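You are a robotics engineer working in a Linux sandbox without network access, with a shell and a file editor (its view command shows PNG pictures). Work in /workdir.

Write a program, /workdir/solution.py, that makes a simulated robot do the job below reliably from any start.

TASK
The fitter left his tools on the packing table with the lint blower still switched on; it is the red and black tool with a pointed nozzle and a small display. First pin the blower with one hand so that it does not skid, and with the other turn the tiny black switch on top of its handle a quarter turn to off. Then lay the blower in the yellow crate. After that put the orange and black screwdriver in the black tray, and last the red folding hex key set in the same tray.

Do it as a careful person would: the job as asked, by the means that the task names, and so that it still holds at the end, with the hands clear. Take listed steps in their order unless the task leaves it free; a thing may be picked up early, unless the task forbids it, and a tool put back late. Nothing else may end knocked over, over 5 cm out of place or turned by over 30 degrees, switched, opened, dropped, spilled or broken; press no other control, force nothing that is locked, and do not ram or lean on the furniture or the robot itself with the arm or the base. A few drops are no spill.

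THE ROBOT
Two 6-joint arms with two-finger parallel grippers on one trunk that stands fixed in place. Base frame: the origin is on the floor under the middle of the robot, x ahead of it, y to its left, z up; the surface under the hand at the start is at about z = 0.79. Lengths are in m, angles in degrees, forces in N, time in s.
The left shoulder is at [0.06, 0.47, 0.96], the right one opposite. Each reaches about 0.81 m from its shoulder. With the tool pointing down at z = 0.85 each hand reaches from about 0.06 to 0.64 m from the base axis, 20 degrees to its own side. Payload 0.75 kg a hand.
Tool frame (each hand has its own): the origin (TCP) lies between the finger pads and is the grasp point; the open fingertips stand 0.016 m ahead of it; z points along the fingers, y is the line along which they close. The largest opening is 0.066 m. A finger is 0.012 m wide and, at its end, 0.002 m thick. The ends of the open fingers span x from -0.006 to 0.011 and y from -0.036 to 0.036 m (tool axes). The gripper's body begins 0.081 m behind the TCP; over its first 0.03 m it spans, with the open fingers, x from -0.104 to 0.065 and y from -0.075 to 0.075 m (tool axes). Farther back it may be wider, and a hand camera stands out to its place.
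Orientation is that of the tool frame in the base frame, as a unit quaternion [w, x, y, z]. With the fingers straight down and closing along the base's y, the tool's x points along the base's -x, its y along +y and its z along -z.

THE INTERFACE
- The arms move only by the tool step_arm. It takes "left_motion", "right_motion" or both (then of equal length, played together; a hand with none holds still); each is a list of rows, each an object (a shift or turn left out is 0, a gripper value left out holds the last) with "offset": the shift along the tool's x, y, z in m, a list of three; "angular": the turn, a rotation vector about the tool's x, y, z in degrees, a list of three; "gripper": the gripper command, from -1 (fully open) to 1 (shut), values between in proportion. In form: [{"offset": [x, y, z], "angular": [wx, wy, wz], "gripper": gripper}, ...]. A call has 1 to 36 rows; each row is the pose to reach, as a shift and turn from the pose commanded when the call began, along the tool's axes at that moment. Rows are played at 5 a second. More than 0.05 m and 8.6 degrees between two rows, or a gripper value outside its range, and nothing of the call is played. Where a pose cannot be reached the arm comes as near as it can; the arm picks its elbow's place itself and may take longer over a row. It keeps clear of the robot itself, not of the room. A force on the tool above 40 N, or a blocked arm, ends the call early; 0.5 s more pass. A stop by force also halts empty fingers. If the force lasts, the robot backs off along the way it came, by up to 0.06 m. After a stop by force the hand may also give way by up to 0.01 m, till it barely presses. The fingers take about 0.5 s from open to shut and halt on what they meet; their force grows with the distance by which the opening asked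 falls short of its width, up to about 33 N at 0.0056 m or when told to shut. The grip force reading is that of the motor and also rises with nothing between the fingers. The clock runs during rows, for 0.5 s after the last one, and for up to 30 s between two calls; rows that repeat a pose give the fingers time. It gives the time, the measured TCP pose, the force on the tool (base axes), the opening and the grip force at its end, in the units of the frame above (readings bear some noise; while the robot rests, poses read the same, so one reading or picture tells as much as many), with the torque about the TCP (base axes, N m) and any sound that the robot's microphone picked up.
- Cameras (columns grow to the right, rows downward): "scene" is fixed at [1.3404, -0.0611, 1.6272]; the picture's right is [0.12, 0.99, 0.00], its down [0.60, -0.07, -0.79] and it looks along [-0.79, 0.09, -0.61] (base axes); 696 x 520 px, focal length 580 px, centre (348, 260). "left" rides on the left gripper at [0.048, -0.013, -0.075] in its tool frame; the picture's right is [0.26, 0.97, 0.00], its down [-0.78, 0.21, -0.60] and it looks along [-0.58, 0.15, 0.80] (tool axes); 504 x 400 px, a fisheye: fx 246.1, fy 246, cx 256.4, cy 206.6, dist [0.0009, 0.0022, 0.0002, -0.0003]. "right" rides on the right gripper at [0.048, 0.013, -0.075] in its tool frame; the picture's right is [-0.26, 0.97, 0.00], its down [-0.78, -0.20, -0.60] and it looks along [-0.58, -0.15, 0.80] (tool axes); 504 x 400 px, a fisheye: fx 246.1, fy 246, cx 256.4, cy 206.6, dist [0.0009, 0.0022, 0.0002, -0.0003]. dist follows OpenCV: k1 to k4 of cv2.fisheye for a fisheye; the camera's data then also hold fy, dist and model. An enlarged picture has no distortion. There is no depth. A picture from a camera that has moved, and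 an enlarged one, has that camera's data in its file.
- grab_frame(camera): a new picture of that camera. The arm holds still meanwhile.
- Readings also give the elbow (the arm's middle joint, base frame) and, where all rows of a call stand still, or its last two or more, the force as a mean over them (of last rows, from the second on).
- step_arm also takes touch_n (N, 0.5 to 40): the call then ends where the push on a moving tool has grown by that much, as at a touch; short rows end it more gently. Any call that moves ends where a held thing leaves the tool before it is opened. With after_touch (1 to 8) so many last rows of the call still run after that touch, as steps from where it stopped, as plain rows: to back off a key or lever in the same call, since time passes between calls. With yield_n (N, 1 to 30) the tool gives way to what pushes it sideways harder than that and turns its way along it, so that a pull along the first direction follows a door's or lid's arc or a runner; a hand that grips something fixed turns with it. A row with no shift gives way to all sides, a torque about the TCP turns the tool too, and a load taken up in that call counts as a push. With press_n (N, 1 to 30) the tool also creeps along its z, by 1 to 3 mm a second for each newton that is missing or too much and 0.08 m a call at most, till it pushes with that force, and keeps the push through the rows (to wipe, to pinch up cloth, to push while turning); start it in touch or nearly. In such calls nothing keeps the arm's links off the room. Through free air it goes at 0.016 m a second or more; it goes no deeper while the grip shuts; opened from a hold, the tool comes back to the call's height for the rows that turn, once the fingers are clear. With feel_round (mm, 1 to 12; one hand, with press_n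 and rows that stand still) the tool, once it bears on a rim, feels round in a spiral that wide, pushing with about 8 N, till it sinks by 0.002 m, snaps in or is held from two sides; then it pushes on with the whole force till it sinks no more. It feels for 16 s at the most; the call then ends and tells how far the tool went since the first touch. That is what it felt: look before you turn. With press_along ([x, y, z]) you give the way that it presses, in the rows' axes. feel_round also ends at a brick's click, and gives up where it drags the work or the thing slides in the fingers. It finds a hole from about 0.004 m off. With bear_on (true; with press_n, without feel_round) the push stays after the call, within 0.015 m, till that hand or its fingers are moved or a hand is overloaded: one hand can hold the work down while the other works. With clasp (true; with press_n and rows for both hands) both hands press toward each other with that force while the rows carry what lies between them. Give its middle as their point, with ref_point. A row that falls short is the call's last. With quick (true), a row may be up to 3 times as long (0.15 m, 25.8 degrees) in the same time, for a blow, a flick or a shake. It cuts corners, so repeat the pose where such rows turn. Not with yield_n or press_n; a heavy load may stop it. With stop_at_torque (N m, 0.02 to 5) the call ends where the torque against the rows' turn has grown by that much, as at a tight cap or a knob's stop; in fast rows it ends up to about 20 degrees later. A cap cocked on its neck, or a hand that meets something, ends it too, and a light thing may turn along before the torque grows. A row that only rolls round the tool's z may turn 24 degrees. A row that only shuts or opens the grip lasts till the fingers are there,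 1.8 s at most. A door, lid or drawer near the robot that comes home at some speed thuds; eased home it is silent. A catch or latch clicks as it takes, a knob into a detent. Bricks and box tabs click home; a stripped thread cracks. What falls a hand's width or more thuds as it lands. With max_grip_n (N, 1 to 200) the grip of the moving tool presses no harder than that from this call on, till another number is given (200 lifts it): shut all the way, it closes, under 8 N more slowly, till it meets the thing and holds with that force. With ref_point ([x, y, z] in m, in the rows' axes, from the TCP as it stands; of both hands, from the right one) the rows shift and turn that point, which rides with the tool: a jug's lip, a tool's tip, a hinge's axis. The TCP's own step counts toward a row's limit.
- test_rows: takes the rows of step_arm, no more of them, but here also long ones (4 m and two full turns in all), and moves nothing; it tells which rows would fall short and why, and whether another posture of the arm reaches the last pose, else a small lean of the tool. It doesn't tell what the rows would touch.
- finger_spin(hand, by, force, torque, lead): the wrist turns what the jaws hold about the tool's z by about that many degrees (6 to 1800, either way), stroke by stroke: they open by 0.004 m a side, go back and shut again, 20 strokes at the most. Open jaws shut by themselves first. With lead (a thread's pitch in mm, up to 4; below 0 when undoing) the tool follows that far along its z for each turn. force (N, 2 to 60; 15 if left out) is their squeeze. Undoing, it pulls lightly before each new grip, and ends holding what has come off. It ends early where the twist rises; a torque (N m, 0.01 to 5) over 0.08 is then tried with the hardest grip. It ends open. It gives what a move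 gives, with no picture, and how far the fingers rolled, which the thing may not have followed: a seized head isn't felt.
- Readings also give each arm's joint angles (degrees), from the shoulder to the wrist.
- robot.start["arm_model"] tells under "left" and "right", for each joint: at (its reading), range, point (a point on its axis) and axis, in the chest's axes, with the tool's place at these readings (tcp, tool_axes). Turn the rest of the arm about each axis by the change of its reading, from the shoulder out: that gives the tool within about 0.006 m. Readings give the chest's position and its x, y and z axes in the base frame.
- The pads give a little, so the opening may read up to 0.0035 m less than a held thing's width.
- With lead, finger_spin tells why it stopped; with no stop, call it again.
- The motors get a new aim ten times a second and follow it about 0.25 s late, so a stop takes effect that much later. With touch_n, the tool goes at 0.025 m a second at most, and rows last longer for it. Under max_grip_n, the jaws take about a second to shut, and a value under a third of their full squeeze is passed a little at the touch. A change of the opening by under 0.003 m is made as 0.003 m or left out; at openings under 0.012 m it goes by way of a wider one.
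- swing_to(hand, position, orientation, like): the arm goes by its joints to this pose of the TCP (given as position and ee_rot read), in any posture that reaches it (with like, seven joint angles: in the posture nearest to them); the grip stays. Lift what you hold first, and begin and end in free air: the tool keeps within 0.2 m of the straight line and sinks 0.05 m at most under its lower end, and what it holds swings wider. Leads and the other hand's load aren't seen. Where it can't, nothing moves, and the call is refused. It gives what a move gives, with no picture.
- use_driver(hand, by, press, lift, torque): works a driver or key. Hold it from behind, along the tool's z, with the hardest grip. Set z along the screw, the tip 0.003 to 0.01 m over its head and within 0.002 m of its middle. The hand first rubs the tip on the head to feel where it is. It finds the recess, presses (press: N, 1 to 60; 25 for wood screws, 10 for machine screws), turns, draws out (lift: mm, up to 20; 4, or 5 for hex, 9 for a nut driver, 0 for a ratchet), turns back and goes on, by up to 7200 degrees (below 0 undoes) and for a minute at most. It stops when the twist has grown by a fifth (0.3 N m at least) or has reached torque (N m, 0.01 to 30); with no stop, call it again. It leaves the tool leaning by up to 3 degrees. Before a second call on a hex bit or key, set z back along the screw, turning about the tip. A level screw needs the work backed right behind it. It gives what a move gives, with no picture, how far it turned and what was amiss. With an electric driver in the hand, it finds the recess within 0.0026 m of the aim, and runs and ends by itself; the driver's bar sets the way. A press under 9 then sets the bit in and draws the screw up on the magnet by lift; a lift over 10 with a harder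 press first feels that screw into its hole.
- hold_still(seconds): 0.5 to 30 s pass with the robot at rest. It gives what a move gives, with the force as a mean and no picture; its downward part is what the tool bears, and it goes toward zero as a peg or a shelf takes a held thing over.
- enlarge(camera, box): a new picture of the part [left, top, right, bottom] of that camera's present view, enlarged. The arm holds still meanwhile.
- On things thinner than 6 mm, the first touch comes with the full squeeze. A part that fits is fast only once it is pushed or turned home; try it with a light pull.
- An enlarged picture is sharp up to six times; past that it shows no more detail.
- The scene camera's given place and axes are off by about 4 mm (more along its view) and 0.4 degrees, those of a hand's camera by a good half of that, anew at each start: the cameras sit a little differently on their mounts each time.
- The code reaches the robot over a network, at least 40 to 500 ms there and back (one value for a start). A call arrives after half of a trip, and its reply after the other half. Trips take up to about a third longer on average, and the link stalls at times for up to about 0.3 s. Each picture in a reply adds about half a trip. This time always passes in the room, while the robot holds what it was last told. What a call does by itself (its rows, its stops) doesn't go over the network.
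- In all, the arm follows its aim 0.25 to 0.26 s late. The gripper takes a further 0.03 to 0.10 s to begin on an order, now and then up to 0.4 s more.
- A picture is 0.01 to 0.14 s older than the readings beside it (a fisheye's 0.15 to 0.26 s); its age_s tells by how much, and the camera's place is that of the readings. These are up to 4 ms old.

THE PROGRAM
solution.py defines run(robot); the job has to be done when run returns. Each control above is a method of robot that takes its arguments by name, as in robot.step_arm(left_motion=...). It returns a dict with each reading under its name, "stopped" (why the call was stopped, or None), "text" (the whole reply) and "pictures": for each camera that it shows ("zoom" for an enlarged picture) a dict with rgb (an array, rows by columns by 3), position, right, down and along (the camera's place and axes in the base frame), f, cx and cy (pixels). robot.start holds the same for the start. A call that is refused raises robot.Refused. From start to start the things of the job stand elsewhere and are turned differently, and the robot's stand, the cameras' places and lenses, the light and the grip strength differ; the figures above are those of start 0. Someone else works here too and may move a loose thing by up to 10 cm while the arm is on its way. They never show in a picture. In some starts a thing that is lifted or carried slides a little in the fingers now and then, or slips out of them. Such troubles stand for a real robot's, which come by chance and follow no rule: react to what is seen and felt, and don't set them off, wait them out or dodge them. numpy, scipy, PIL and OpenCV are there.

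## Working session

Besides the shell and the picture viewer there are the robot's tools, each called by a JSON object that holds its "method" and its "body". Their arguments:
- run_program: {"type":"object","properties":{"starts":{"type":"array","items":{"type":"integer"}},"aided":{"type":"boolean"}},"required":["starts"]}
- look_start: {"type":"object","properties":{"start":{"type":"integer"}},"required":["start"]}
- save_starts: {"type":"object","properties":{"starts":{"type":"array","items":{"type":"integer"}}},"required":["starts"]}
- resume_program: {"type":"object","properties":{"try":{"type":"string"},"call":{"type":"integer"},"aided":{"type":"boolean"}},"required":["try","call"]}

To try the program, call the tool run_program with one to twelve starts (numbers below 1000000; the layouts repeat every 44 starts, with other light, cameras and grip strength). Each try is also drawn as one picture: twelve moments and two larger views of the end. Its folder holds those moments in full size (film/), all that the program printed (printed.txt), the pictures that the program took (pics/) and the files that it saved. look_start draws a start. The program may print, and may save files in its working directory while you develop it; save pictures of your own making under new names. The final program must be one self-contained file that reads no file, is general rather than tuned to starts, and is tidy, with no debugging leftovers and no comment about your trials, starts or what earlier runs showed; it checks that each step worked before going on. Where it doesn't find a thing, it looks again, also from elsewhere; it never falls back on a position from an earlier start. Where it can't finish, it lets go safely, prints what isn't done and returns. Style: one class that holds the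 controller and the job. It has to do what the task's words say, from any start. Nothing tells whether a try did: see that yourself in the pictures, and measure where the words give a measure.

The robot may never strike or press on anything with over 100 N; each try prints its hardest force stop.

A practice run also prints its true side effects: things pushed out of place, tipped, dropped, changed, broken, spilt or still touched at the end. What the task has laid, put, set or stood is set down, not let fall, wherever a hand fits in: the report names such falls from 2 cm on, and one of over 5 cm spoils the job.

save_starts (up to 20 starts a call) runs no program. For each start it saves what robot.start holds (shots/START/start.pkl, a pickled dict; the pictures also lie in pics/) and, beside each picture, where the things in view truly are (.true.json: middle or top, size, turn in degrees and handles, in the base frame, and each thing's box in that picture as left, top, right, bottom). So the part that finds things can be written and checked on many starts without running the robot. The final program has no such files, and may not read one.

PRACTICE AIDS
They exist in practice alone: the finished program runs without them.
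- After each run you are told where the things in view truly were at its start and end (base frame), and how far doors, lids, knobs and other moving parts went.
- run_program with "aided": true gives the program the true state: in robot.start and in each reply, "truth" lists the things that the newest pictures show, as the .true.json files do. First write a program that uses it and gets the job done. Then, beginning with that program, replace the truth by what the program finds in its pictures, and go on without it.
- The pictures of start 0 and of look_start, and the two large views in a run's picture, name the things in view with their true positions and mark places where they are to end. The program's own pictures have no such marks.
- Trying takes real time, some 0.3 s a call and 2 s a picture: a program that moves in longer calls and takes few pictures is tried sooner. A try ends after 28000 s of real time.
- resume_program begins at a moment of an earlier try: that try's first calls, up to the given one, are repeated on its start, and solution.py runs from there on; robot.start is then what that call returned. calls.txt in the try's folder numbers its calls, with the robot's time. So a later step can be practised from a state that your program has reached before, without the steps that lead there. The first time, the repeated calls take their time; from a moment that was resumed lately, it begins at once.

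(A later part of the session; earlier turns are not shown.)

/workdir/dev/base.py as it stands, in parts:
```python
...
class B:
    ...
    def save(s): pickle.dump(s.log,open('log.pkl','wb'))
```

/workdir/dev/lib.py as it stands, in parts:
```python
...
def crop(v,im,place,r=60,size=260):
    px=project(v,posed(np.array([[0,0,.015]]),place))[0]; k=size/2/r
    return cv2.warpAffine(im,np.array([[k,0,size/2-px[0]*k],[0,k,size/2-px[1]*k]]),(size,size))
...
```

```bash
cd /workdir && cat src/d_job.py
```

```text
# ---------------------------------------------------------------- the robot and its job

OTHER = {'left': 'right', 'right': 'left'}
REST = {'left': np.array([0.15, 0.24, 1.08, 0, 0, -69]), 'right': np.array([0.15, -0.24, 1.08, 0, 0, 69])}
STOWAGE = {'blower': 'crate', 'screwdriver': 'tray', 'hex key set': 'tray'}
WORK_AREA = (0.15, -0.85), (0.82, 0.85)
LOOKOUTS = grid((0.32, 0.6), (-0.6, -0.3, 0, 0.3, 0.6))
TABLE_TOP = solid(block(-500, 1500, -1500, 1500, 0, 1000 * TABLE))
TRUNK = [solid(block(-200, 178, -700, 700, 600, 842)),
         *(solid(block(-95, 95, -65, 65, -200, 60), shoulder) for shoulder in SHOULDER.values())]
LEANS = (18, -18, 34, -34, 50, -50)
ROW_TIME, HOVER, OVER_THE_RIM = 0.2, 0.038, 0.13
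UNEVEN_FINGERS, BEARING_FORCE = 0.019, 15
AWKWARD, MISSED = 16, 1e3


class Setback(Exception):
    """A step did not work, but may be tried again."""


def crowding(gap, least, ample):
    """The cost of a gap: nothing if ample, growing as it narrows, and prohibitive under the least."""
    return 10 * ramp(gap, ample, least) ** 2 + MISSED * (gap < least)


def backed_off(poses, rise):
    """The poses drawn back along the fingers until they are higher by the rise."""
    way = pointing(poses)
    return shifted(poses, way * rise / np.minimum(way[..., 2:], -0.6))


def moved(before, after, distance, angle):
    return length(before[:2] - after[:2]) > distance or abs(wrap(before[2] - after[2])) > angle


def nearest_hand(place):
    return min(OTHER, key=lambda hand: length(place[:2] - SHOULDER[hand][:2]))


def lookout(hand, place, roll):
    """A pose well above the table from which a hand points at a place."""
    heading, distance = bearing(hand, place), length(place[:2] - SHOULDER[hand][:2])
    radius = np.clip(distance, 0.27, 0.48)
    pose = np.r_[SHOULDER[hand][:2] + radius * spin(heading)[:2, 0], TABLE + 0.2, 0, 0, heading + roll]
    return pose + leaning(np.degrees(np.arctan2(distance - radius, 0.2)), heading)


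class Job:
    """The controller of both arms, what it knows of the table, and the job."""

    def __init__(self, robot):
        self.robot = robot
        self.now = robot.start
        self.aim = {hand: self.pose(hand) for hand in OTHER}
        self.extra_lag = {hand: np.zeros((2, 6)) for hand in OTHER}
        self.adrift = {hand: False for hand in OTHER}
        self.reach = EASY_REACH
        self.load = {hand: None for hand in OTHER}
        self.shapes = dict(SHAPES)
        self.places = {}
        self.doubts = set(SHAPES)
        self.switched_off = False
        self.stowed = set()
        self.regrips, self.surprises = Counter(), Counter()
        self.failed_grips = {name: [] for name in STOWAGE}

    # ------------------------------------------------------------ moving

    def call(self, control, **arguments):
        reply = getattr(self.robot, control)(**arguments)
        if 'left_position' in reply:
            self.now = reply
        return reply

    def pose(self, hand):
        w, x, y, z = self.now[hand + '_ee_rot']
        return as_pose(hand, self.now[hand + '_position'], Rotation.from_quat([x, y, z, w]).as_matrix())

    def opening(self, hand):
        return self.now[hand + '_width']

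    def bears(self, hand):
        """Whether the hand rests on something."""
        return self.now[hand + '_force'][2] > BEARING_FORCE

    def stretch(self, limit):
        """How far an arm may stretch. A heavy thing's limit is widened too once nothing else has served."""
        return min(self.reach, limit + max(self.reach - EASY_REACH, 0))

    def reached(self, hand, poses, limit=FULL_REACH):
        load = self.load[hand]
        return within_reach(hand, poses, self.stretch(load.shape.reach + 0.008 if load else limit))[0]

    def play(self, hand, aims, opening=None, **options):
        """Commands a series of poses, one to a row. Tells whether the arm went through them unhindered."""
        grip = {} if opening is None else {'gripper': float(np.clip(1 - 2 * opening / WIDEST, -1, 1))}
        self.check_load(hand)
        for first in range(0, len(aims), 36):
            part, axes = np.array(aims[first:first + 36]), attitude(self.aim[hand])
            offsets = (part[:, :3] - self.aim[hand][:3]) @ axes
            turns = Rotation.from_matrix(axes.T @ attitude(part)).as_rotvec(degrees=True)
            rows = [{'offset': a.tolist(), 'angular': b.tolist(), **grip} for a, b in zip(offsets, turns)]
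            reply = self.call('step_arm', **{hand + '_motion': rows}, **options)
            hindered = reply['stopped'] or 'out of reach' in reply['text']
            self.aim[hand] = self.pose(hand) if hindered else part[-1]
            self.adrift[hand] |= bool(hindered or 'press_n' in options)
            self.check_load(hand)
            if hindered:
                return False
        return True

    def move(self, hand, *stops, speed=0.2, opening=None, free=True):
        """Goes through the stops on straight lines, commanding each joint ahead by the lag that friction gives it."""
        stops = np.vstack([self.pose(hand), unwound(hand, np.array(stops))])
        steps = np.diff(stops, axis=0)
        rows = np.maximum(length(steps[:, :3]) / (speed * ROW_TIME), length(steps[:, 3:]) / min(7, 100 * speed))
        marks = np.r_[0, np.cumsum(rows + 1e-6)]
        pace = np.r_[0.5, np.ones(int(marks[-1])), 0.5, 0.2]
        times = np.r_[0, np.cumsum(pace)] * marks[-1] / pace.sum()
        path = np.stack([np.interp(times, marks, column) for column in stops.T], 1)
        path[1:] = self.reached(hand, path[1:])
        wanted = joints(hand, path)
        commands, anchor, way = [joints(hand, self.aim[hand])], wanted[0], np.zeros(6)
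        lag, extra = commands[0] - wanted[0], self.load[hand].extra_lag if self.load[hand] else self.extra_lag[hand]
        for pose, before, angles in zip(path[1:], wanted, wanted[1:]):
            turning = np.abs(angles - anchor) > 0.04
            way, anchor = np.where(turning, np.sign(angles - anchor), way), np.where(turning, angles, anchor)
            backward, forward = joint_lag(pose, hand) + extra
            old, lag = lag, np.where(way > 0, forward, np.where(way < 0, backward, lag))
            if len(commands) == 1 and np.abs(lag - old).max() > 0.8:
                commands.append(before + lag)
            commands.append(angles + lag)
        aims = [self.aim[hand]]
        for before, angles in zip(commands, commands[1:]):
            position, axes = tool_at(hand, angles)
            swing = Rotation.from_matrix(axes.T @ attitude(aims[-1])).magnitude()
            count = int(max(length(position - aims[-1][:3]) / 0.046, np.degrees(swing) / 8)) + 1
            aims += [as_pose(hand, *tool_at(hand, q)) for q in np.linspace(before, angles, count + 1)[1:]]
        done = self.play(hand, aims[1:] + aims[-1:], opening)
        if done and free and not self.bears(hand):
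            miss = wanted[-1] - joints(hand, self.pose(hand))
            extra[:] = np.clip(extra + 0.7 * np.array([way < 0, way > 0]) * miss, -1.5, 1.5)
        return done

    def ease(self, hand):
        """Deals with a stop. A stretched arm's friction reads as a great force while shoulder and elbow turn
        against each other, so it is lifted by the one, then bent by the other, and stays more bent afterwards."""
        angles = joints(hand, self.pose(hand))
        bend = max(BENT_ELBOW - angles[2], 4)
        if self.reach == SHORT_REACH and angles[2] > BENT_ELBOW - 6 or angles[2] > BENT_ELBOW + 6:
            raise Setback(f'the {hand} hand was held up')
        self.reach = SHORT_REACH
        braced = angles + np.array([0, -2, -2, 0, 0, 0])
        lifted = braced + (bend / 2 + 4) * np.array([0, -1, 0, 0, 1, 0])
        bent = lifted + np.array([0, 2, bend + 2, 0, -bend, 0])
        series = np.vstack([np.linspace(braced, lifted, 9), np.linspace(lifted, bent, 9)])
        if not self.play(hand, [as_pose(hand, *tool_at(hand, q)) for q in series]):
            raise Setback(f'the {hand} hand was held up')

    def go(self, hand, goal, **options):
        """A straight move through free air."""
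        while not self.move(hand, goal, **options):
            self.ease(hand)

    def rise(self, hand, height, **options):
        self.go(hand, shifted(self.pose(hand), height * UP), **options)

    def settle(self, hand, goal, tolerance, speed, opening=None):
        """Moves until the hand reads within the tolerance of a goal close to a thing."""
        for _ in range(4):
            if not self.move(hand, goal, speed=speed, opening=opening):
                self.ease(hand)
                break
            miss = length((goal[:3] - self.pose(hand)[:3]) * [1, 1, 0.6])
            if self.bears(hand) or not tolerance < miss < 0.01:
                break
        if length((goal[:3] - self.pose(hand)[:3]) * [1, 1, 0.6]) > tolerance + 0.003:
            raise Setback(f'the {hand} hand did not get down to its place')

    def set_fingers(self, hand, opening):
        self.play(hand, [self.aim[hand]] * 2, opening)

    def swing(self, hand, pose):
        """Goes to a pose in free air by an absolute command, after which the commanded pose is known for sure."""
        pose = self.reached(hand, pose)
        x, y, z, w = Rotation.from_matrix(attitude(pose)).as_quat().tolist()
        try:
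            reply = self.call('swing_to', hand=hand, position=pose[:3].tolist(), orientation=[w, x, y, z])
            self.aim[hand], self.adrift[hand] = (self.pose(hand), True) if reply['stopped'] else (pose, False)
        except self.robot.Refused:
            self.move(hand, pose)

    def things(self, *without):
        return [box for name, place in self.places.items() if name not in without
                for box in bulk_of(self.shapes[name], place)]

    def obstacles(self, name, other_pose):
        """The known things but one, and the rest of the robot with the other hand at a pose."""
        return self.things(name) + TRUNK + bulk_of_hand(other_pose, WIDEST)

    def arch(self, hand, goal, opening):
        """The lowest arch to a pose that keeps the hand and its load clear of everything."""
        load = self.load[hand]
        sagged = in_hand(load.shape.points, load.hold) @ spin([-load.sag, load.sag], 1) if load else []
        points = np.vstack([PALM_POINTS, finger_points(opening), *sagged])
        start, goal = self.pose(hand), unwound(hand, goal)
        path = np.linspace(start, goal, 4 + int(length((goal - start) * [30, 30, 0, 0.05, 0.05, 0.05])))
        lifts = np.arange(0, 0.2, 0.015)
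        cloud = carried(points, self.reached(hand, path[:, None] + np.outer(lifts, np.eye(6)[2])))
        gaps = np.minimum(clearance(cloud, self.obstacles(load and load.name, self.pose(OTHER[hand]))),
                          cloud[..., 2].min(-1) - TABLE - 0.008)
        heights = path[:, 2] + lifts[np.argmax(np.minimum(gaps, 0.028) - 0.01 * lifts, 1)]
        raised = np.where(heights > path[:, 2], heights, 0)
        heights = np.max([heights, np.r_[raised[1:], 0], np.r_[0, raised[:-1]]], 0)
        path[:, 2] = np.minimum(np.maximum.accumulate(heights), np.maximum.accumulate(heights[::-1])[::-1])
        return *path, goal

    def travel(self, hand, goal, speed=0.2, opening=None):
        widest = max(self.opening(hand), opening or 0)
        while not self.move(hand, *self.arch(hand, goal, widest), speed=speed, opening=opening):
            self.ease(hand)
        if length(self.pose(hand)[:3] - goal[:3]) > 0.03:
            raise Setback(f'the {hand} hand did not arrive')

    def withdraw(self, hand):
        """Lifts an empty hand straight up, clear of the things on the table."""
        if self.pose(hand)[2] < TABLE + 0.12:
            if self.opening(hand) > EMPTY and self.now[hand + '_finger_force'] > 5:
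                self.set_fingers(hand, self.opening(hand) + 0.012)
            self.rise(hand, TABLE + 0.17 - self.pose(hand)[2], speed=0.1, free=not self.adrift[hand])
        if self.adrift[hand]:
            self.swing(hand, self.pose(hand))

    def park(self, hand):
        if length(self.pose(hand)[:3] - REST[hand][:3]) > 0.05:
            self.withdraw(hand)
            self.travel(hand, REST[hand], speed=0.23, opening=WIDEST)

    # ------------------------------------------------------------ looking

    def view(self, camera, around=None):
        """A new picture, or an enlarged one round some points, with the hands' own parts marked as unseen."""
        if around is None:
            picture = self.call('grab_frame', camera=camera)['pictures'][camera]
        else:
            whole, points = around
            pixels, size = project(whole, points), np.array(whole.maps.shape[1::-1])
            half = np.minimum(size / 2, np.maximum((pixels.max(0) - pixels.min(0)) / size, 1 / 6).max() * size / 2)
            middle = np.clip((pixels.max(0) + pixels.min(0)) / 2, half, size - half)
            box = [int(round(value)) for value in np.r_[middle - half, middle + half]]
            picture = self.call('enlarge', camera=camera, box=box)['pictures']['zoom']
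        view = make_view(picture, self.pose(camera)[:3] if camera in OTHER else None)
        for hand in OTHER:
            for corners in fingers(self.opening(hand) + 0.002) + ([] if hand == camera else PALM):
                hide(view, carried(wires(corners), self.pose(hand)), 5)
        return view

    def holder_at(self, place):
        """The bin that a place lies in or over, if any."""
        for holder in BINS:
            if holder in self.places:
                offset = (place[:2] - self.places[holder][:2]) @ spin(self.places[holder][2])[:2, :2]
                if (np.abs(offset) < SHAPES[holder].inside + 0.01).all():
                    return holder
        return None

    def bins_near(self, points, distance):
        return [holder for holder in BINS if holder in self.places
                and clearance(points, bulk_of(SHAPES[holder], self.places[holder])) < distance]

    def looks(self, shape, place):
        """A shape as it shows against the table or the bin at a place."""
        holder = None if hasattr(shape, 'inside') else self.holder_at(place)
        return against(shape, SHAPES[holder].parts[0][0] if holder else PALE)

    def odd_ways(self, name, guess, radius):
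        """The shapes, heights and pitches of a tool that has fallen on its side or onto a rim."""
        shape, half = SHAPES[name], extent(SHAPES[name])[0]
        ways = [(side, (0, 0)) for side in SIDES[name]]
        for holder in self.bins_near(origin(guess)[None], radius):
            ways += [(shape, (half * np.sin(np.radians(abs(pitch))), pitch)) for pitch in LEANS]
            ways += [(shape, (SHAPES[holder].height, 0))]
        return ways

    def recognise(self, view, name, guess, radius, thorough=False):
        """Finds a thing in a view, at its guessed place or else within a radius of it."""
        def judged(shape, place, least_match, least_visible, bonus):
            found = fit(view, self.looks(shape, place), place)
< truncated lines 289-520 >
...ax() < best.cost:
                swept = [box for pose in poses for box in bulk_of_hand(pose, 0.03)]
                pin_costs, _ = self.strain('right', pose_on(place, pins), 0, obstacles + swept, blower)
                pin_costs += ((lean - 30) / 20) ** 2 + ((towards - 180) / 60) ** 2
                if costs.max() + pin_costs.min() < best.cost:
                    best = SimpleNamespace(cost=costs.max() + pin_costs.min(), pin=pins[pin_costs.argmin()],
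                                           grip=np.array([SWITCH_X, 0, SWITCH_GRIP, 0, 0, yaw]))
        return best

    def arrange(self, name, planner):
        """A plan for working on a thing, which is first brought to a better place if it lies awkwardly."""
        plan = planner()
        if plan.cost > AWKWARD:
            spots = self.spots_near(name)
            moves = [self.plan_transfer(hand, name, *spots) for hand in OTHER]
            if self.shapes[name] is SHAPES['blower'] and min(move.cost for move in moves) > AWKWARD:
                moves += self.plan_slides(*spots)
            move = min(moves, key=lambda move: move.cost)
            if move.cost < min(MISSED, 2 * plan.cost):
                if move.shape is self.shapes[name]:
                    self.pick(name, move)
                    self.put_aside(move.hand)
                else:
                    self.grasp(name, move)
                    self.set_down(move.hand, move.spot, 0.005)
                plan = planner()
        if plan.cost >= MISSED:
            self.reach = FULL_REACH
            self.doubts.add(name)
            raise Setback(f'there is no way to get at the {name}')
        return plan

    # ------------------------------------------------------------ handling

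    def expect(self, name, planned, leeway):
        """Calls for a new plan if a thing is not where it was planned for. Each time, more is put down to the eyes."""
        leeway += 0.012 * self.surprises[name]
        if moved(planned, self.places[name], leeway, 500 * leeway):
            self.surprises[name] += 1
            raise Setback(f'the {name} is somewhere else now')

    def approach(self, hand, name, relative, opening, leeway=0.03, limit=FULL_REACH):
        """Brings a hand just over a pose on a thing, guided by its camera. Gives that pose and the thing as seen."""
        planned = self.places[name]
        goal = self.reached(hand, pose_on(planned, relative), limit)
        self.travel(hand, backed_off(goal, HOVER + 0.06), opening=opening)
        for attempt in range(5):
            found = self.watch(hand, name, twice=attempt > 0)
            self.expect(name, planned, leeway)
            before, goal = goal, pose_on(found.place, relative)
            goal[3:5] += np.clip(found.tilt, -5, 5)
            goal = self.reached(hand, goal, limit)
            if attempt > 0 and length(goal[:2] - before[:2]) < 0.006:
                return goal, found
            self.go(hand, backed_off(goal, HOVER), speed=0.1)
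        raise Setback(f'the {hand} hand does not come to rest over the {name}')

    def grasp(self, name, plan):
        hand, width = plan.hand, plan.shape.width
        self.park(OTHER[hand])
        goal, found = self.approach(hand, name, plan.grip, plan.opening, limit=plan.limit)
        tips = carried(finger_points(plan.opening), goal)[:, 2].min() - TABLE - np.clip(found.place[3], -0.003, 0.01)
        goal[2] += max(0.004 - tips, 0)
        self.doubts.add(name)
        self.failed_grips[name].append(plan.grip)
        if plan.opening - width < 0.02:
            self.settle(hand, backed_off(goal, HOVER - 0.004), 0.0015, speed=0.05)
        self.settle(hand, goal, 0.003, speed=0.05)
        if self.bears(hand):
            self.rise(hand, 0.002, speed=0.03, free=False)
        pose = self.pose(hand)
        self.set_fingers(hand, 0)
        hold = hold_on(found.place, pose, squared=self.opening(hand) < width + 0.001)
        if not -0.007 < self.opening(hand) - width < 0.007 + 0.0003 * abs(wrap(plan.grip[5], 180)):
            self.set_fingers(hand, plan.opening)
            raise Setback(f'the fingers did not close on the {name} as they should')
        self.load[hand] = SimpleNamespace(name=name, shape=plan.shape, grip=plan.grip, hold=hold, sag=10, hitches=0,
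                                          extra_lag=self.extra_lag[hand].copy())

    def pick(self, name, plan):
        self.grasp(name, plan)
        pose = self.pose(plan.hand)
        unhindered = self.move(plan.hand, shifted(pose, 0.045 * UP), speed=0.06)
        if not unhindered or self.pose(plan.hand)[2] < pose[2] + 0.014:
            self.let_go(plan.hand, pose[2])
            raise Setback(f'the {plan.hand} arm did not lift the {name}')
        self.failed_grips[name].clear()
        self.review_hold(plan.hand)

    def check_load(self, hand):
        """Notices when a held thing has slipped out, and takes it to lie beneath the hand."""
        load = self.load[hand]
        if load and self.opening(hand) < EMPTY:
            self.load[hand], self.places[load.name] = None, place_under(self.pose(hand), load.hold)
            raise Setback(f'the {load.name} slipped out of the {hand} hand')

    def carry(self, hand, spots, costs, height):
        """Takes the held thing to a height over the best of the spots, and gives that spot."""
        load = self.load[hand]
        here = place_under(self.pose(hand), load.hold)
        detours = 4 * ramp(length(spots[:, :2] - here[:2]) + np.abs(wrap(spots[:, 2] - here[2])) / 600, 0.02, 0.08)
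        cost, spot = self.plan_release(hand, load.name, load.shape, load.hold, spots, costs + detours)
        if cost >= MISSED:
            self.reach = FULL_REACH
            raise Setback(f'the {hand} hand reaches no free spot for the {load.name}')
        self.travel(hand, shifted(pose_on(spot, load.hold), height * UP), speed=0.13)
        return spot

    def set_down(self, hand, spot, height=0.022):
        """Lowers the held thing onto a spot from a height, lets go, and looks how it has come to lie."""
        name, goal = self.load[hand].name, pose_on(spot, self.load[hand].hold)
        self.go(hand, shifted(goal, height * UP), speed=0.07)
        self.move(hand, shifted(goal, -0.004 * UP), speed=0.03, free=False)
        if self.pose(hand)[2] > goal[2] + 0.018:
            raise Setback(f'the {name} did not come down')
        self.load[hand], self.places[name], self.failed_grips[name] = None, spot, []
        self.set_fingers(hand, self.opening(hand) + LEEWAY)
        self.rise(hand, 0.11, speed=0.08)
        self.set_fingers(hand, WIDEST)
        return self.watch(hand, name)

    def put_aside(self, hand):
        spots = self.spots_near(self.load[hand].name)
        self.carry(hand, *spots, 0.045)
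        self.review_hold(hand)
        self.set_down(hand, self.carry(hand, *spots, 0.035))

    def let_go(self, hand, height):
        """Lowers the hand where it is, to a height or until its load rests on something, and opens the fingers."""
        pose = self.pose(hand)
        self.move(hand, np.r_[pose[:2], height, pose[3:]], speed=0.025, free=False)
        self.load[hand] = None
        self.set_fingers(hand, self.opening(hand) + LEEWAY)

    def abandon(self, hand):
        """Sets the held thing down where it is, for when the arm gets no farther with it."""
        load = self.load[hand]
        self.places[load.name] = place_under(self.pose(hand), load.hold)
        self.failed_grips[load.name].append(load.grip)
        self.let_go(hand, TABLE + load.hold[2])

    def pin(self, relative):
        """Presses the shut fingers of the right hand on the blower's body, where they stay. Gives its place."""
        goal, found = self.approach('right', 'blower', relative, WIDEST)
        self.set_fingers('right', 0)
        self.settle('right', shifted(goal, 0.012 * UP), 0.003, speed=0.06)
        self.move('right', shifted(goal, 0.002 * UP), speed=0.03, free=False)
        down = (-UP @ attitude(self.aim['right'])).tolist()
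        self.play('right', [self.aim['right']] * 10, press_n=10, press_along=down, bear_on=True)
        self.check_pin(found.place)
        return found.place

    def check_pin(self, place):
        found = self.recognise(self.view('right'), 'blower', place, 0.1)
        place = place if found is None else found.place
        tip = carried(FINGERTIP * UP[None], self.pose('right'))[0] - origin(place)
        if (np.abs(tip @ spin(place[2]) - PIN_POINT) > [0.03, 0.022, 0.016]).any():
            self.doubts.add('blower')
            raise Setback('the blower is not pinned')

    def turn_switch(self, goal, angle):
        """Takes the switch with the left hand, higher up if it feels too wide for its blade, and turns it by an
        angle, then gently on against its stop. Tells whether it clicked."""
        self.settle('left', goal, 0.002, speed=0.04, opening=0.026)
        self.set_fingers('left', 0)
        if self.opening('left') > SWITCH_BLADE:
            self.set_fingers('left', 0.026)
            self.settle('left', shifted(goal, 0.006 * UP), 0.002, speed=0.04)
            self.set_fingers('left', 0)
        if not EMPTY < self.opening('left') < 0.018:
            raise Setback('the fingers did not close on the switch')
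        clicked = False
        for angles, options in ((np.linspace(0, angle, 19), {}), (np.arange(16.0), {'stop_at_torque': 0.15})):
            position, axes = self.aim['left'][:3], attitude(self.aim['left'])
            self.play('left', [as_pose('left', position, axes @ spin(-by)) for by in angles[1:]], **options)
            clicked = clicked or 'click' in self.now['text']
        self.set_fingers('left', 0.026)
        self.rise('left', 0.035, speed=0.06, free=False)
        self.set_fingers('left', WIDEST)
        return clicked

    # ------------------------------------------------------------ the job

    def switch_off(self):
        self.locate('crate')
        self.locate('blower', 'right')
        plan = self.arrange('blower', self.plan_switch)
        self.park('left')
        pinned = self.pin(plan.pin)
        goal, blower = self.approach('left', 'blower', plan.grip, WIDEST, leeway=0.06)
        mark = self.read_switch('left', blower)
        if mark is None or mark.angle < OFF:
            self.check_pin(pinned)
            turned = mark.angle - ON if mark and mark.angle > ON + 12 else 0
            offset = spin(blower.place[2])[:2, :2] @ mark.offset / 2 if mark else np.zeros(2)
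            clicked = self.turn_switch(goal + np.r_[offset, 0, 0, 0, turned], OFF - ON - turned)
            mark = self.read_switch('left', self.watch('left', 'blower'))
            self.regrips['switch'] += 1
            leeway = 5 if clicked or self.regrips['switch'] > 1 else 0
            if not (mark.angle >= OFF - leeway if mark else clicked):
                raise Setback('the switch did not go to off')
        self.switched_off = True

    def lies_in(self, name, holder):
        return self.holder_at(self.places[name]) == holder and not propped(self.places[name])

    def check_room(self, hand, name, holder):
        """Has whatever lies in a bin laid anew if a thing and the fingers no longer fit beside it."""
        shape, others = SHAPES[name], {other for other in self.stowed if STOWAGE[other] == holder}
        if others:
            spots = self.spots_in(name, holder)
            holds = grid(shape.grip[:1], [0], shape.grip[1:], [0], (0, -15, -30), [0])
            if all(self.plan_release(hand, name, shape, hold, *spots)[0] >= MISSED for hold in holds):
                self.stowed -= others
                raise Setback(f'there is no room for the {name} in the {holder}')

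    def stow(self, name, holder):
        self.locate(holder)
        hand = nearest_hand(self.places[holder])
        self.check_room(hand, name, holder)
        self.locate(name, hand)
        self.regrips[name] += self.lies_in(name, holder)
        if self.regrips[name] > 3 and self.lies_in(name, holder):
            print(f'The {name} lies in the {holder} where it cannot be taken again, and is left there.')
            self.stowed.add(name)
            return
        plan = self.arrange(name, lambda: self.plan_transfer(hand, name, *self.spots_in(name, holder)))
        self.pick(name, plan)
        spot = self.carry(hand, *self.spots_in(name, holder), OVER_THE_RIM)
        for _ in range(3):
            self.review_hold(hand)
            self.watch(hand, holder)
            before, spot = spot, self.carry(hand, *self.spots_in(name, holder), OVER_THE_RIM)
            if not moved(before, spot, 0.04, 20):
                break
        found = self.set_down(hand, spot)
        mark = self.read_switch(hand, found) if found.shape is SHAPES['blower'] else None
        self.watch(hand, holder)
        if not self.lies_in(name, holder) or abs(found.place[3] - spot[3]) > 0.018:
            raise Setback(f'the {name} does not lie on the floor of the {holder}')
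        if mark and mark.angle < OFF - 45:
            self.switched_off = False
            raise Setback('the switch is on again')
        self.stowed.add(name)

    def undone(self):
        """The steps that are still to do, in their order."""
        steps = [] if self.switched_off else [('switch off the blower', self.switch_off)]
        return steps + [(f'put the {name} in the {holder}', partial(self.stow, name, holder))
                        for name, holder in STOWAGE.items() if name not in self.stowed]

    def recover(self):
        """Empties the hands and lifts them clear. The left one gives way first when both are at the blower."""
        for hand, load in self.load.items():
            if load:
                load.hitches += 1
                (self.put_aside if load.hitches < 3 else self.abandon)(hand)
        both = all(length(self.pose(hand)[:3] - REST[hand][:3]) > 0.05 for hand in OTHER)
        for hand in OTHER:
            (self.park if both else self.withdraw)(hand)

    def finish(self):
        for hand in OTHER:
            try:
                if self.load[hand]:
                    self.abandon(hand)
                self.park(hand)
            except (Setback, self.robot.Refused) as setback:
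                print(f'While clearing away: {setback}.')
        steps = [text for text, _ in self.undone()]
        print(f'Not done: {", ".join(steps)}.' if steps else 'Done.')

    def run(self):
        for hand in OTHER:
            self.swing(hand, REST[hand])
        self.survey(SHAPES)
        setbacks = Counter()
        while self.undone() and max(setbacks.values(), default=0) < 6 and sum(setbacks.values()) < 24:
            try:
                self.recover()
                self.undone()[0][1]()
                self.reach = EASY_REACH
            except (Setback, self.robot.Refused) as setback:
                print(f'Trying again: {setback}.')
                setbacks[str(setback)] += 1
        self.finish()


def run(robot):
    Job(robot).run()
```

```bash
cd /workdir && python3 -c "
from PIL import Image
import glob
fs=sorted(glob.glob('runs/042_start4422/film/*.png'))
print([ (f.split('/')[-1], Image.open(f).size) for f in fs])
sel=[fs[i] for i in (0,8,9,10,11)]
W=Image.new('RGB',(5*400,400))
for k,f in enumerate(sel):
    im=Image.open(f).convert('RGB'); w,h=im.size
    c=im.crop((int(w*0.30),int(h*0.12),int(w*0.30)+int(w*0.2),int(h*0.12)+int(w*0.2))).resize((400,400),Image.LANCZOS)
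    W.paste(c,(400*k,0))
W.save('dev/tray4422.png')
"; ls runs/042_start4422/pics | sed -n 95,200p | tr '\n' ' '
```

```text
[('00_0s.png', (640, 400)), ('01_22s.png', (640, 400)), ('02_41s.png', (640, 400)), ('03_72s.png', (640, 400)), ('04_100s.png', (640, 400)), ('05_128s.png', (640, 400)), ('06_154s.png', (640, 400)), ('07_218s.png', (640, 400)), ('08_281s.png', (640, 400)), ('09_351s.png', (640, 400)), ('10_415s.png', (640, 400)), ('11_512s.png', (640, 400))]
144_right.json 144_right.png 147_right.json 147_right.png 148_right.json 148_right.png 150_right.json 150_right.png 152_right.json 152_right.png 154_right.json 154_right.png 156_right.json 156_right.png 159_right.json 159_right.png 163_right.json 163_right.png 166_right.json 166_right.png 167_right.json 167_right.png 169_right.json 169_right.png 171_right.json 171_right.png 173_right.json 173_right.png 175_right.json 175_right.png 176_right.json 176_right.png 184_right.json 184_right.png 185_right.json 185_right.png 188_right.json 188_right.png 190_right.json 190_right.png 191_right.json 191_right.png 193_right.json 193_right.png 195_right.json 195_right.png 197_right.json 197_right.png 199_right.json 199_right.png 202_right.json 202_right.png 206_right.json 206_right.png 208_right.json 208_right.png 209_right.json 209_right.png 217_right.json 217_right.png 220_right.json 220_right.png 222_right.json 222_right.png 224_right.json 224_right.png 227_right.json 227_right.png 229_right.json 229_right.png 231_right.json 231_right.png 233_right.json 233_right.png 237_right.json 237_right.png 240_right.json 240_right.png 241_right.json 241_right.png 248_right.json 248_right.png 249_right.json 249_right.png 252_right.json 252_right.png 253_right.json 253_right.png 255_right.json 255_right.png 257_right.json 257_right.png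 259_right.json 259_right.png 263_right.json 263_right.png 265_right.json 265_right.png 266_right.json 266_right.png 274_right.json 274_right.png 275_right.json 275_right.png 
```

View /workdir/dev/tray4422.png

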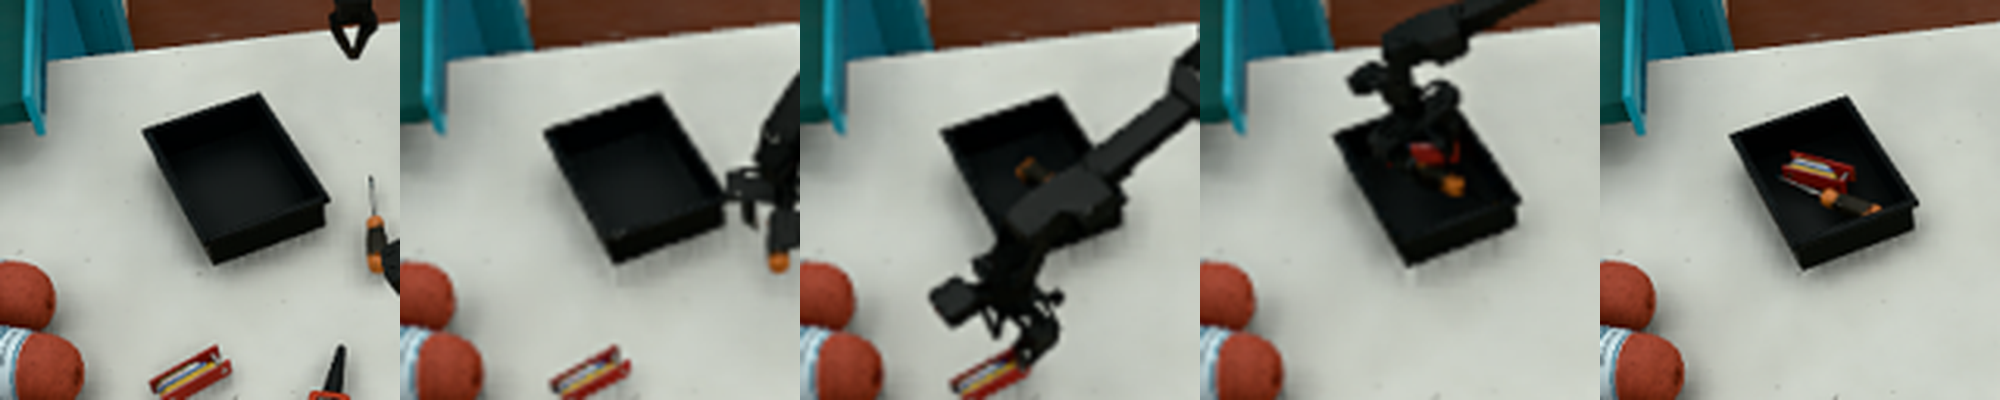

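```bash
cd /workdir && sed -n 286,522p src/d_job.py
```

```text
        """Finds a thing in a view, at its guessed place or else within a radius of it."""
        def judged(shape, place, least_match, least_visible, bonus):
            found = fit(view, self.looks(shape, place), place)
            found.shape, found.score = shape, found.match + 0.2 * found.visible + bonus
            borne = not propped(found.place) or self.bins_near(posed(shape.points, found.place), 0.025)
            return [found] if borne and found.match > least_match and found.visible > least_visible else []

        def searched(shape, rest, least_match, bonus):
            places = search(view, self.looks(shape, guess), guess[:2] - radius, guess[:2] + radius, rest)
            return [found for place in places for found in judged(shape, place, least_match, 0.25, bonus)]

        fits = judged(self.shapes[name], guess, 0.55, 0.15, 0.03)
        if not any(found.match > 0.85 for found in fits):
            fits += searched(SHAPES[name], (0, 0), 0.64, 0)
        if thorough and name in SIDES and not any(found.match > 0.73 for found in fits):
            for shape, rest in self.odd_ways(name, guess, radius):
                fits += searched(shape, rest, 0.72, -0.08)
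        return max(fits, key=lambda found: found.score, default=None)

    def note(self, name, found):
        self.shapes[name], self.places[name] = found.shape, found.place

    def survey(self, names):
        """Looks for things anywhere on the table with the scene camera, and gives the names of those it finds."""
        whole, seen = self.view('scene'), []
        for name in names:
            shape = SHAPES[name]
            places = search(whole, against(shape, PALE), *WORK_AREA)
            fits = sorted((fit(whole, self.looks(shape, place), place) for place in places),
                          key=lambda f: -f.match - 0.2 * f.visible)
            for found in fits[:3]:
                if name not in BINS:
                    close = self.view('scene', (whole, posed(1.5 * shape.points, found.place)))
                    rivals = [f.place for f in fits if length(f.place[:2] - found.place[:2]) < 0.12]
                    found = max((fit(close, self.looks(shape, at), at) for at in rivals), key=lambda f: f.match)
                if found.match > 0.5 and found.visible > 0.3:
                    self.shapes[name], self.places[name] = shape, found.place * [1, 1, 1, 0, 0]
                    seen.append(name)
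                    break
        return seen

    def watch(self, hand, name, twice=False):
        """Looks at a thing with a hand's camera until it is seen lying still, and notes it and its neighbours."""
        before, load, unseen = None if twice else self.places[name], self.load[hand], 0
        for _ in range(12):
            view = self.view(hand)
            for _, points, _ in load.shape.parts if load else ():
                hide(view, carried(in_hand(points, load.hold), self.pose(hand)), 8)
            found = self.recognise(view, name, self.places[name], 0.13, thorough=name in self.doubts)
            if found is not None:
                self.note(name, found)
                if before is not None and not moved(before, found.place, *((0.0015, 1.5) if twice else (0.03, 8))):
                    self.doubts.discard(name)
                    self.note_neighbours(view, name, load and load.name)
                    return found
                before, twice = found.place, True
                self.call('hold_still', seconds=0.5)
            elif unseen < 2:
                unseen += 1
                self.rise(hand, 0.04, speed=0.1)
            else:
                break
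        self.doubts.add(name)
        raise Setback(f'the {hand} hand does not see the {name} lying still')

    def note_neighbours(self, view, name, held):
        for other, place in self.places.items():
            if other not in (name, held) and length(place[:2] - self.places[name][:2]) < 0.1 + extent(SHAPES[other])[0]:
                in_sight = fit(view, self.looks(self.shapes[other], place), place).visible > 0.2
                found = self.recognise(view, other, place, 0.1) if in_sight else None
                if found is not None and found.match > 0.75 and found.visible > 0.5:
                    self.note(other, found)

    def look_at(self, hand, name, place, roll=0):
        """Tells whether a hand, from well above, sees a thing near a place."""
        self.park(OTHER[hand])
        self.travel(hand, lookout(hand, place, roll), opening=WIDEST)
        found = self.recognise(self.view(hand), name, place, 0.18, thorough=True)
        if found is not None:
            self.note(name, found)
            self.watch(hand, name)
        return found is not None

    def locate(self, name, hand=None):
        """Makes sure of a thing's place: looks where it was last, then with the scene camera, then everywhere."""
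        if name not in self.doubts:
            return
        if name in self.places:
            hand = hand or nearest_hand(self.places[name])
            if any(self.look_at(hand, name, self.places[name], roll) for roll in (0, 70)):
                return
        for hand in OTHER:
            self.park(hand)
        if self.survey([name]) and self.look_at(nearest_hand(self.places[name]), name, self.places[name], -70):
            return
        for x, y in sorted(LOOKOUTS, key=lambda point: point[1]):
            if self.look_at(nearest_hand(np.array([x, y])), name, np.array([x, y, 0, 0, 0])):
                return
        raise Setback(f'the {name} is nowhere to be seen')

    def read_switch(self, hand, blower):
        """The switch's mark, as a hand sees it on the blower that it has just found, or None if it is unclear."""
        around = self.view(hand), posed(block(-95, -70, -12, 12, 50, 60), blower.place)
        mark = find_mark(self.view(hand, around), blower.place, blower.tilt)
        return mark if mark.contrast > 0.25 and ON - 20 <= mark.angle <= OFF + 20 else None

    def review_hold(self, hand):
        """Looks at how a thing really sits in the fingers, for it may have slid or sagged."""
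        load, view, pose = self.load[hand], self.view(hand), self.pose(hand)
        self.check_load(hand)
        shape = against(self.looks(load.shape, pose), PALE)
        changes = grid((0, -0.015, 0.015), [0], (0, 0.008), [0], (0, -10, 10, -20, 20), [0])
        found = max((fit_held(view, shape, pose, load.hold + change) for change in changes), key=lambda f: f.match)
        found = fit_held(view, shape, pose, found.hold)
        load.hold, load.sag = (found.hold, 10) if found.match > 0.7 else (load.hold, 25)

    # ------------------------------------------------------------ planning

    def strain(self, hand, poses, opening, obstacles, touched=(), rise=None, bias=0, limit=FULL_REACH):
        """The cost of working at each of the poses and of coming down to it, and the poses as the arm reaches them."""
        poses, lean = within_reach(hand, poses, self.stretch(limit))
        above = backed_off(poses, 0.09) if rise is None else shifted(poses, rise * UP)
        above, lean_above = within_reach(hand, above, self.reach)
        cost = bias + (lean / 5) ** 2 + MISSED * ((lean > 26) | np.isinf(lean_above))
        for stage in (poses, above):
            angles = joints(hand, stage)
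            twist = np.maximum(np.abs(angles[:, 5]), np.abs(wrap(stage[:, 5] - bearing(hand, stage))))
            cost = cost + MISSED * ((np.abs(angles[:, 3]) > 80) | (angles[:, 4] < 15) | (angles[:, 4] > 120))
            cost = cost + 2 * ramp(twist, 100, 165) + MISSED * (twist > 165)
            cost = cost + 2 * ramp(arm_joints(hand, stage)[1], 0.53, FULL_REACH) ** 2
        best = np.argsort(cost)[:min(400, (cost < MISSED).sum())]
        gaps = np.zeros(len(poses))
        if len(best):
            gaps[best] = np.min([np.minimum(
                clearance(carried(PALM_POINTS, stage), obstacles + list(touched) + [TABLE_TOP]) - 0.005,
                clearance(carried(finger_points(opening), stage), obstacles))
                for stage in (poses[best], (2 * poses[best] + above[best]) / 3)], 0)
        return cost + crowding(gaps, 0.002, 0.025), poses

    def plan_transfer(self, hand, name, spots, spot_costs, end=None):
        """The cheapest way for a hand to grip a thing, or an end of it, and leave it on one of the spots. Each grip
        that has failed counts against its like, and keeps the arm more bent."""
        shape, place, failed = end or self.shapes[name], self.places[name], self.failed_grips[name]
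        along, flip, pitch, askew = grid(shape.slack, (0, 180), np.arange(-30, 61, 7.5), (0, -12, 12, -24, 24)).T
        grips = leaning(pitch, flip + askew) + np.outer(flip + askew, np.eye(6)[5])
        grips[:, 0], grips[:, 2] = shape.grip[0] + along, shape.grip[1]
        bias = (pitch / 20) ** 2 + (along / 0.015) ** 2 + sum(4 * (length(grips - grip) < 10) for grip in failed)
        bias += 24 * ramp(length(pose_on(place, grips)[:, :2] - SHOULDER[hand][:2]), shape.lever, shape.lever + 0.03)
        limit = shape.reach - 0.015 * len(failed)
        best, obstacles = SimpleNamespace(cost=MISSED), self.obstacles(name, REST[OTHER[hand]])
        for opening in sorted({min(shape.width + play, WIDEST) for play in (0.013, 0.024)}, reverse=True):
            play, risk, tried = opening - shape.width, 8 * (opening < min(shape.width + 0.02, WIDEST)), set()
            costs, poses = self.strain(hand, pose_on(place, grips), opening, obstacles, bulk_of(shape, place),
                                       bias=bias + risk + (askew * 0.0024 / play) ** 2, limit=limit)
            costs += MISSED * (opening * np.abs(attitude(poses)[:, 2, 1]) > UNEVEN_FINGERS)
            for k in np.argsort(costs):
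                if costs[k] >= best.cost or len(tried) > 14:
                    break
                if (flip[k], pitch[k]) not in tried:
                    tried.add((flip[k], pitch[k]))
                    cost, spot = self.plan_release(hand, name, shape, hold_on(place, poses[k]), spots, spot_costs)
                    if costs[k] + cost < best.cost:
                        best = SimpleNamespace(cost=costs[k] + cost, hand=hand, shape=shape, grip=grips[k],
                                               opening=opening, limit=limit, spot=spot)
        return best

    def plan_release(self, hand, name, shape, hold, spots, spot_costs):
        """The cost of the best spot for a thing that is held in a given way, and that spot."""
        if not len(spots):
            return MISSED, None
        obstacles = self.obstacles(name, REST[OTHER[hand]])
        costs = self.strain(hand, pose_on(spots, hold), shape.width + LEEWAY, obstacles, rise=0.09, bias=spot_costs,
                            limit=shape.reach)[0]
        return costs.min(), spots[costs.argmin()]

    def spots_in(self, name, holder):
        """Places on the floor of a bin for a thing, leaving room for what is still to come, and their costs."""
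        shape, inside = self.shapes[name], SHAPES[holder].inside
        x, y, yaw = grid(np.linspace(-0.6, 0.6, 13) * inside[0], np.linspace(-0.6, 0.6, 13) * inside[1],
                         np.arange(0, 360, 15)).T
        local = np.c_[x, y, yaw, np.tile([FLOOR, 0], (len(x), 1))]
        gaps = (inside - np.abs(posed(np.vstack(shape.bulk), local)[..., :2])).min((1, 2))
        local, gaps = local[gaps > 0.008], gaps[gaps > 0.008]
        place = self.places[holder]
        spots = np.c_[place[:2] + local[:, :2] @ spin(place[2])[:2, :2].T, local[:, 2:] + place[2:]]
        gaps = np.minimum(gaps, clearance(posed(shape.points, spots), self.things(name, holder)) + 0.004)
        costs = crowding(gaps, 0.008, 0.25 * inside[0])
        for other in set(STOWAGE) - self.stowed - {name}:
            if STOWAGE[other] == holder:
                berths = grid((-0.45, 0.45), (-0.2, 0.2), [0], [FLOOR], [0]) * np.r_[inside, 1, 1, 1]
                room = np.max([clearance(posed(shape.points, local), bulk_of(SHAPES[other], at)) for at in berths], 0)
                costs += 20 * ramp(room, 0.025, -0.015) ** 2
        return spots[costs < MISSED], costs[costs < MISSED]

    def spots_near(self, name):
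        """Free places on the table where a thing can be worked on from straight above, and their costs."""
        shape, place, hand = self.shapes[name], self.places[name], nearest_hand(self.places[STOWAGE[name]])
        height = 0 if propped(place) else place[3]
        spots = grid(np.arange(0.3, 0.52, 0.02), np.arange(-0.4, 0.3, 0.02), np.arange(0, 360, 15), [height], [0])
        key = posed(np.array([[SWITCH_X if name == 'blower' else shape.grip[0], 0, 0]]), spots)[:, 0]
        radius = length(key[:, :2] - SHOULDER[hand][:2])
        ends = posed(np.vstack(shape.bulk), spots)[..., 0]
        usable = (radius < 0.56) & (radius > 0.3) & (ends.min(1) > 0.25) & (ends.max(1) < 0.56)
        if name == 'blower':
            usable &= (np.abs(wrap(spots[:, 2] + 90)) < 50) & (length(spots[:, :2] - SHOULDER['right'][:2]) < 0.68)
        spots, radius = spots[usable], radius[usable]
        costs = (crowding(clearance(posed(shape.points, spots), self.things(name)), 0.02, 0.06)
                 + 4 * ramp(radius, 0.49, 0.56) + 10 * length(spots[:, :2] - place[:2])
                 + np.abs(wrap(spots[:, 2] - place[2])) / 60)
        return spots[costs < MISSED], costs[costs < MISSED]

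    def plan_slides(self, spots, costs):
        """Ways to take the blower by an end and slide it to one of the spots, for when it is too far to be lifted."""
        place, points, obstacles = self.places['blower'], SHAPES['blower'].points, self.things('blower')
        steps = spots - place
        steps[:, 2] = wrap(steps[:, 2])
        near = np.argsort(costs + np.abs(steps[:, 2]) / 10)[:200]
        gaps = np.min([clearance(posed(points, place + part * steps[near]), obstacles) for part in (0.3, 0.5, 0.7)], 0)
        costs = costs[near] + np.abs(steps[near, 2]) / 10 + crowding(gaps, 0.008, 0.03) + 4
        return [self.plan_transfer(hand, 'blower', spots[near], costs, end) for hand in OTHER for end in BLOWER_ENDS]

    def plan_switch(self):
        """How the left hand takes the switch and where the right one pins the blower, both in the blower's frame."""
        place = self.places['blower']
        blower, obstacles = bulk_of(SHAPES['blower'], place), self.things('blower') + TRUNK
        lean, towards, roll = grid((30, 40, 50, 60), np.arange(90, 271, 15), np.arange(0, 360, 22.5)).T
        pins = leaning(lean, towards) + np.outer(towards + roll, np.eye(6)[5])
        pins[:, :3] = PIN_POINT - FINGERTIP * pointing(pins)
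        best = SimpleNamespace(cost=MISSED)
        for yaw in (ON, ON + 180):
            sweep = np.array([[SWITCH_X, 0, SWITCH_GRIP, 0, 0, yaw + by] for by in np.linspace(-5, 105, 8)])
            costs, poses = self.strain('left', pose_on(place, sweep), 0.03, obstacles, blower)
            costs += (length(poses[:, 3:5]) / 4) ** 2
            twist = unwound('left', poses)[:, 5]
            if twist[-1] > twist[0] and costs.max() < best.cost:
                swept = [box for pose in poses for box in bulk_of_hand(pose, 0.03)]
                pin_costs, _ = self.strain('right', pose_on(place, pins), 0, obstacles + swept, blower)
```

```bash
cd /workdir && python3 -c "
from PIL import Image, ImageDraw
ns=[195,199,202,206,208,209,217,220,222,224,227,229]
W=Image.new('RGB',(4*504,3*400))
for k,n in enumerate(ns):
    im=Image.open(f'runs/042_start4422/pics/{n:03d}_right.png').convert('RGB')
    im=im.point(lambda v:int(255*(v/255)**0.7))
    ImageDraw.Draw(im).text((5,5),str(n),fill=(255,255,0))
    W.paste(im,(504*(k%4),400*(k//4)))
W.save('dev/hex4422.png')
"
```

```text
(no output)
```

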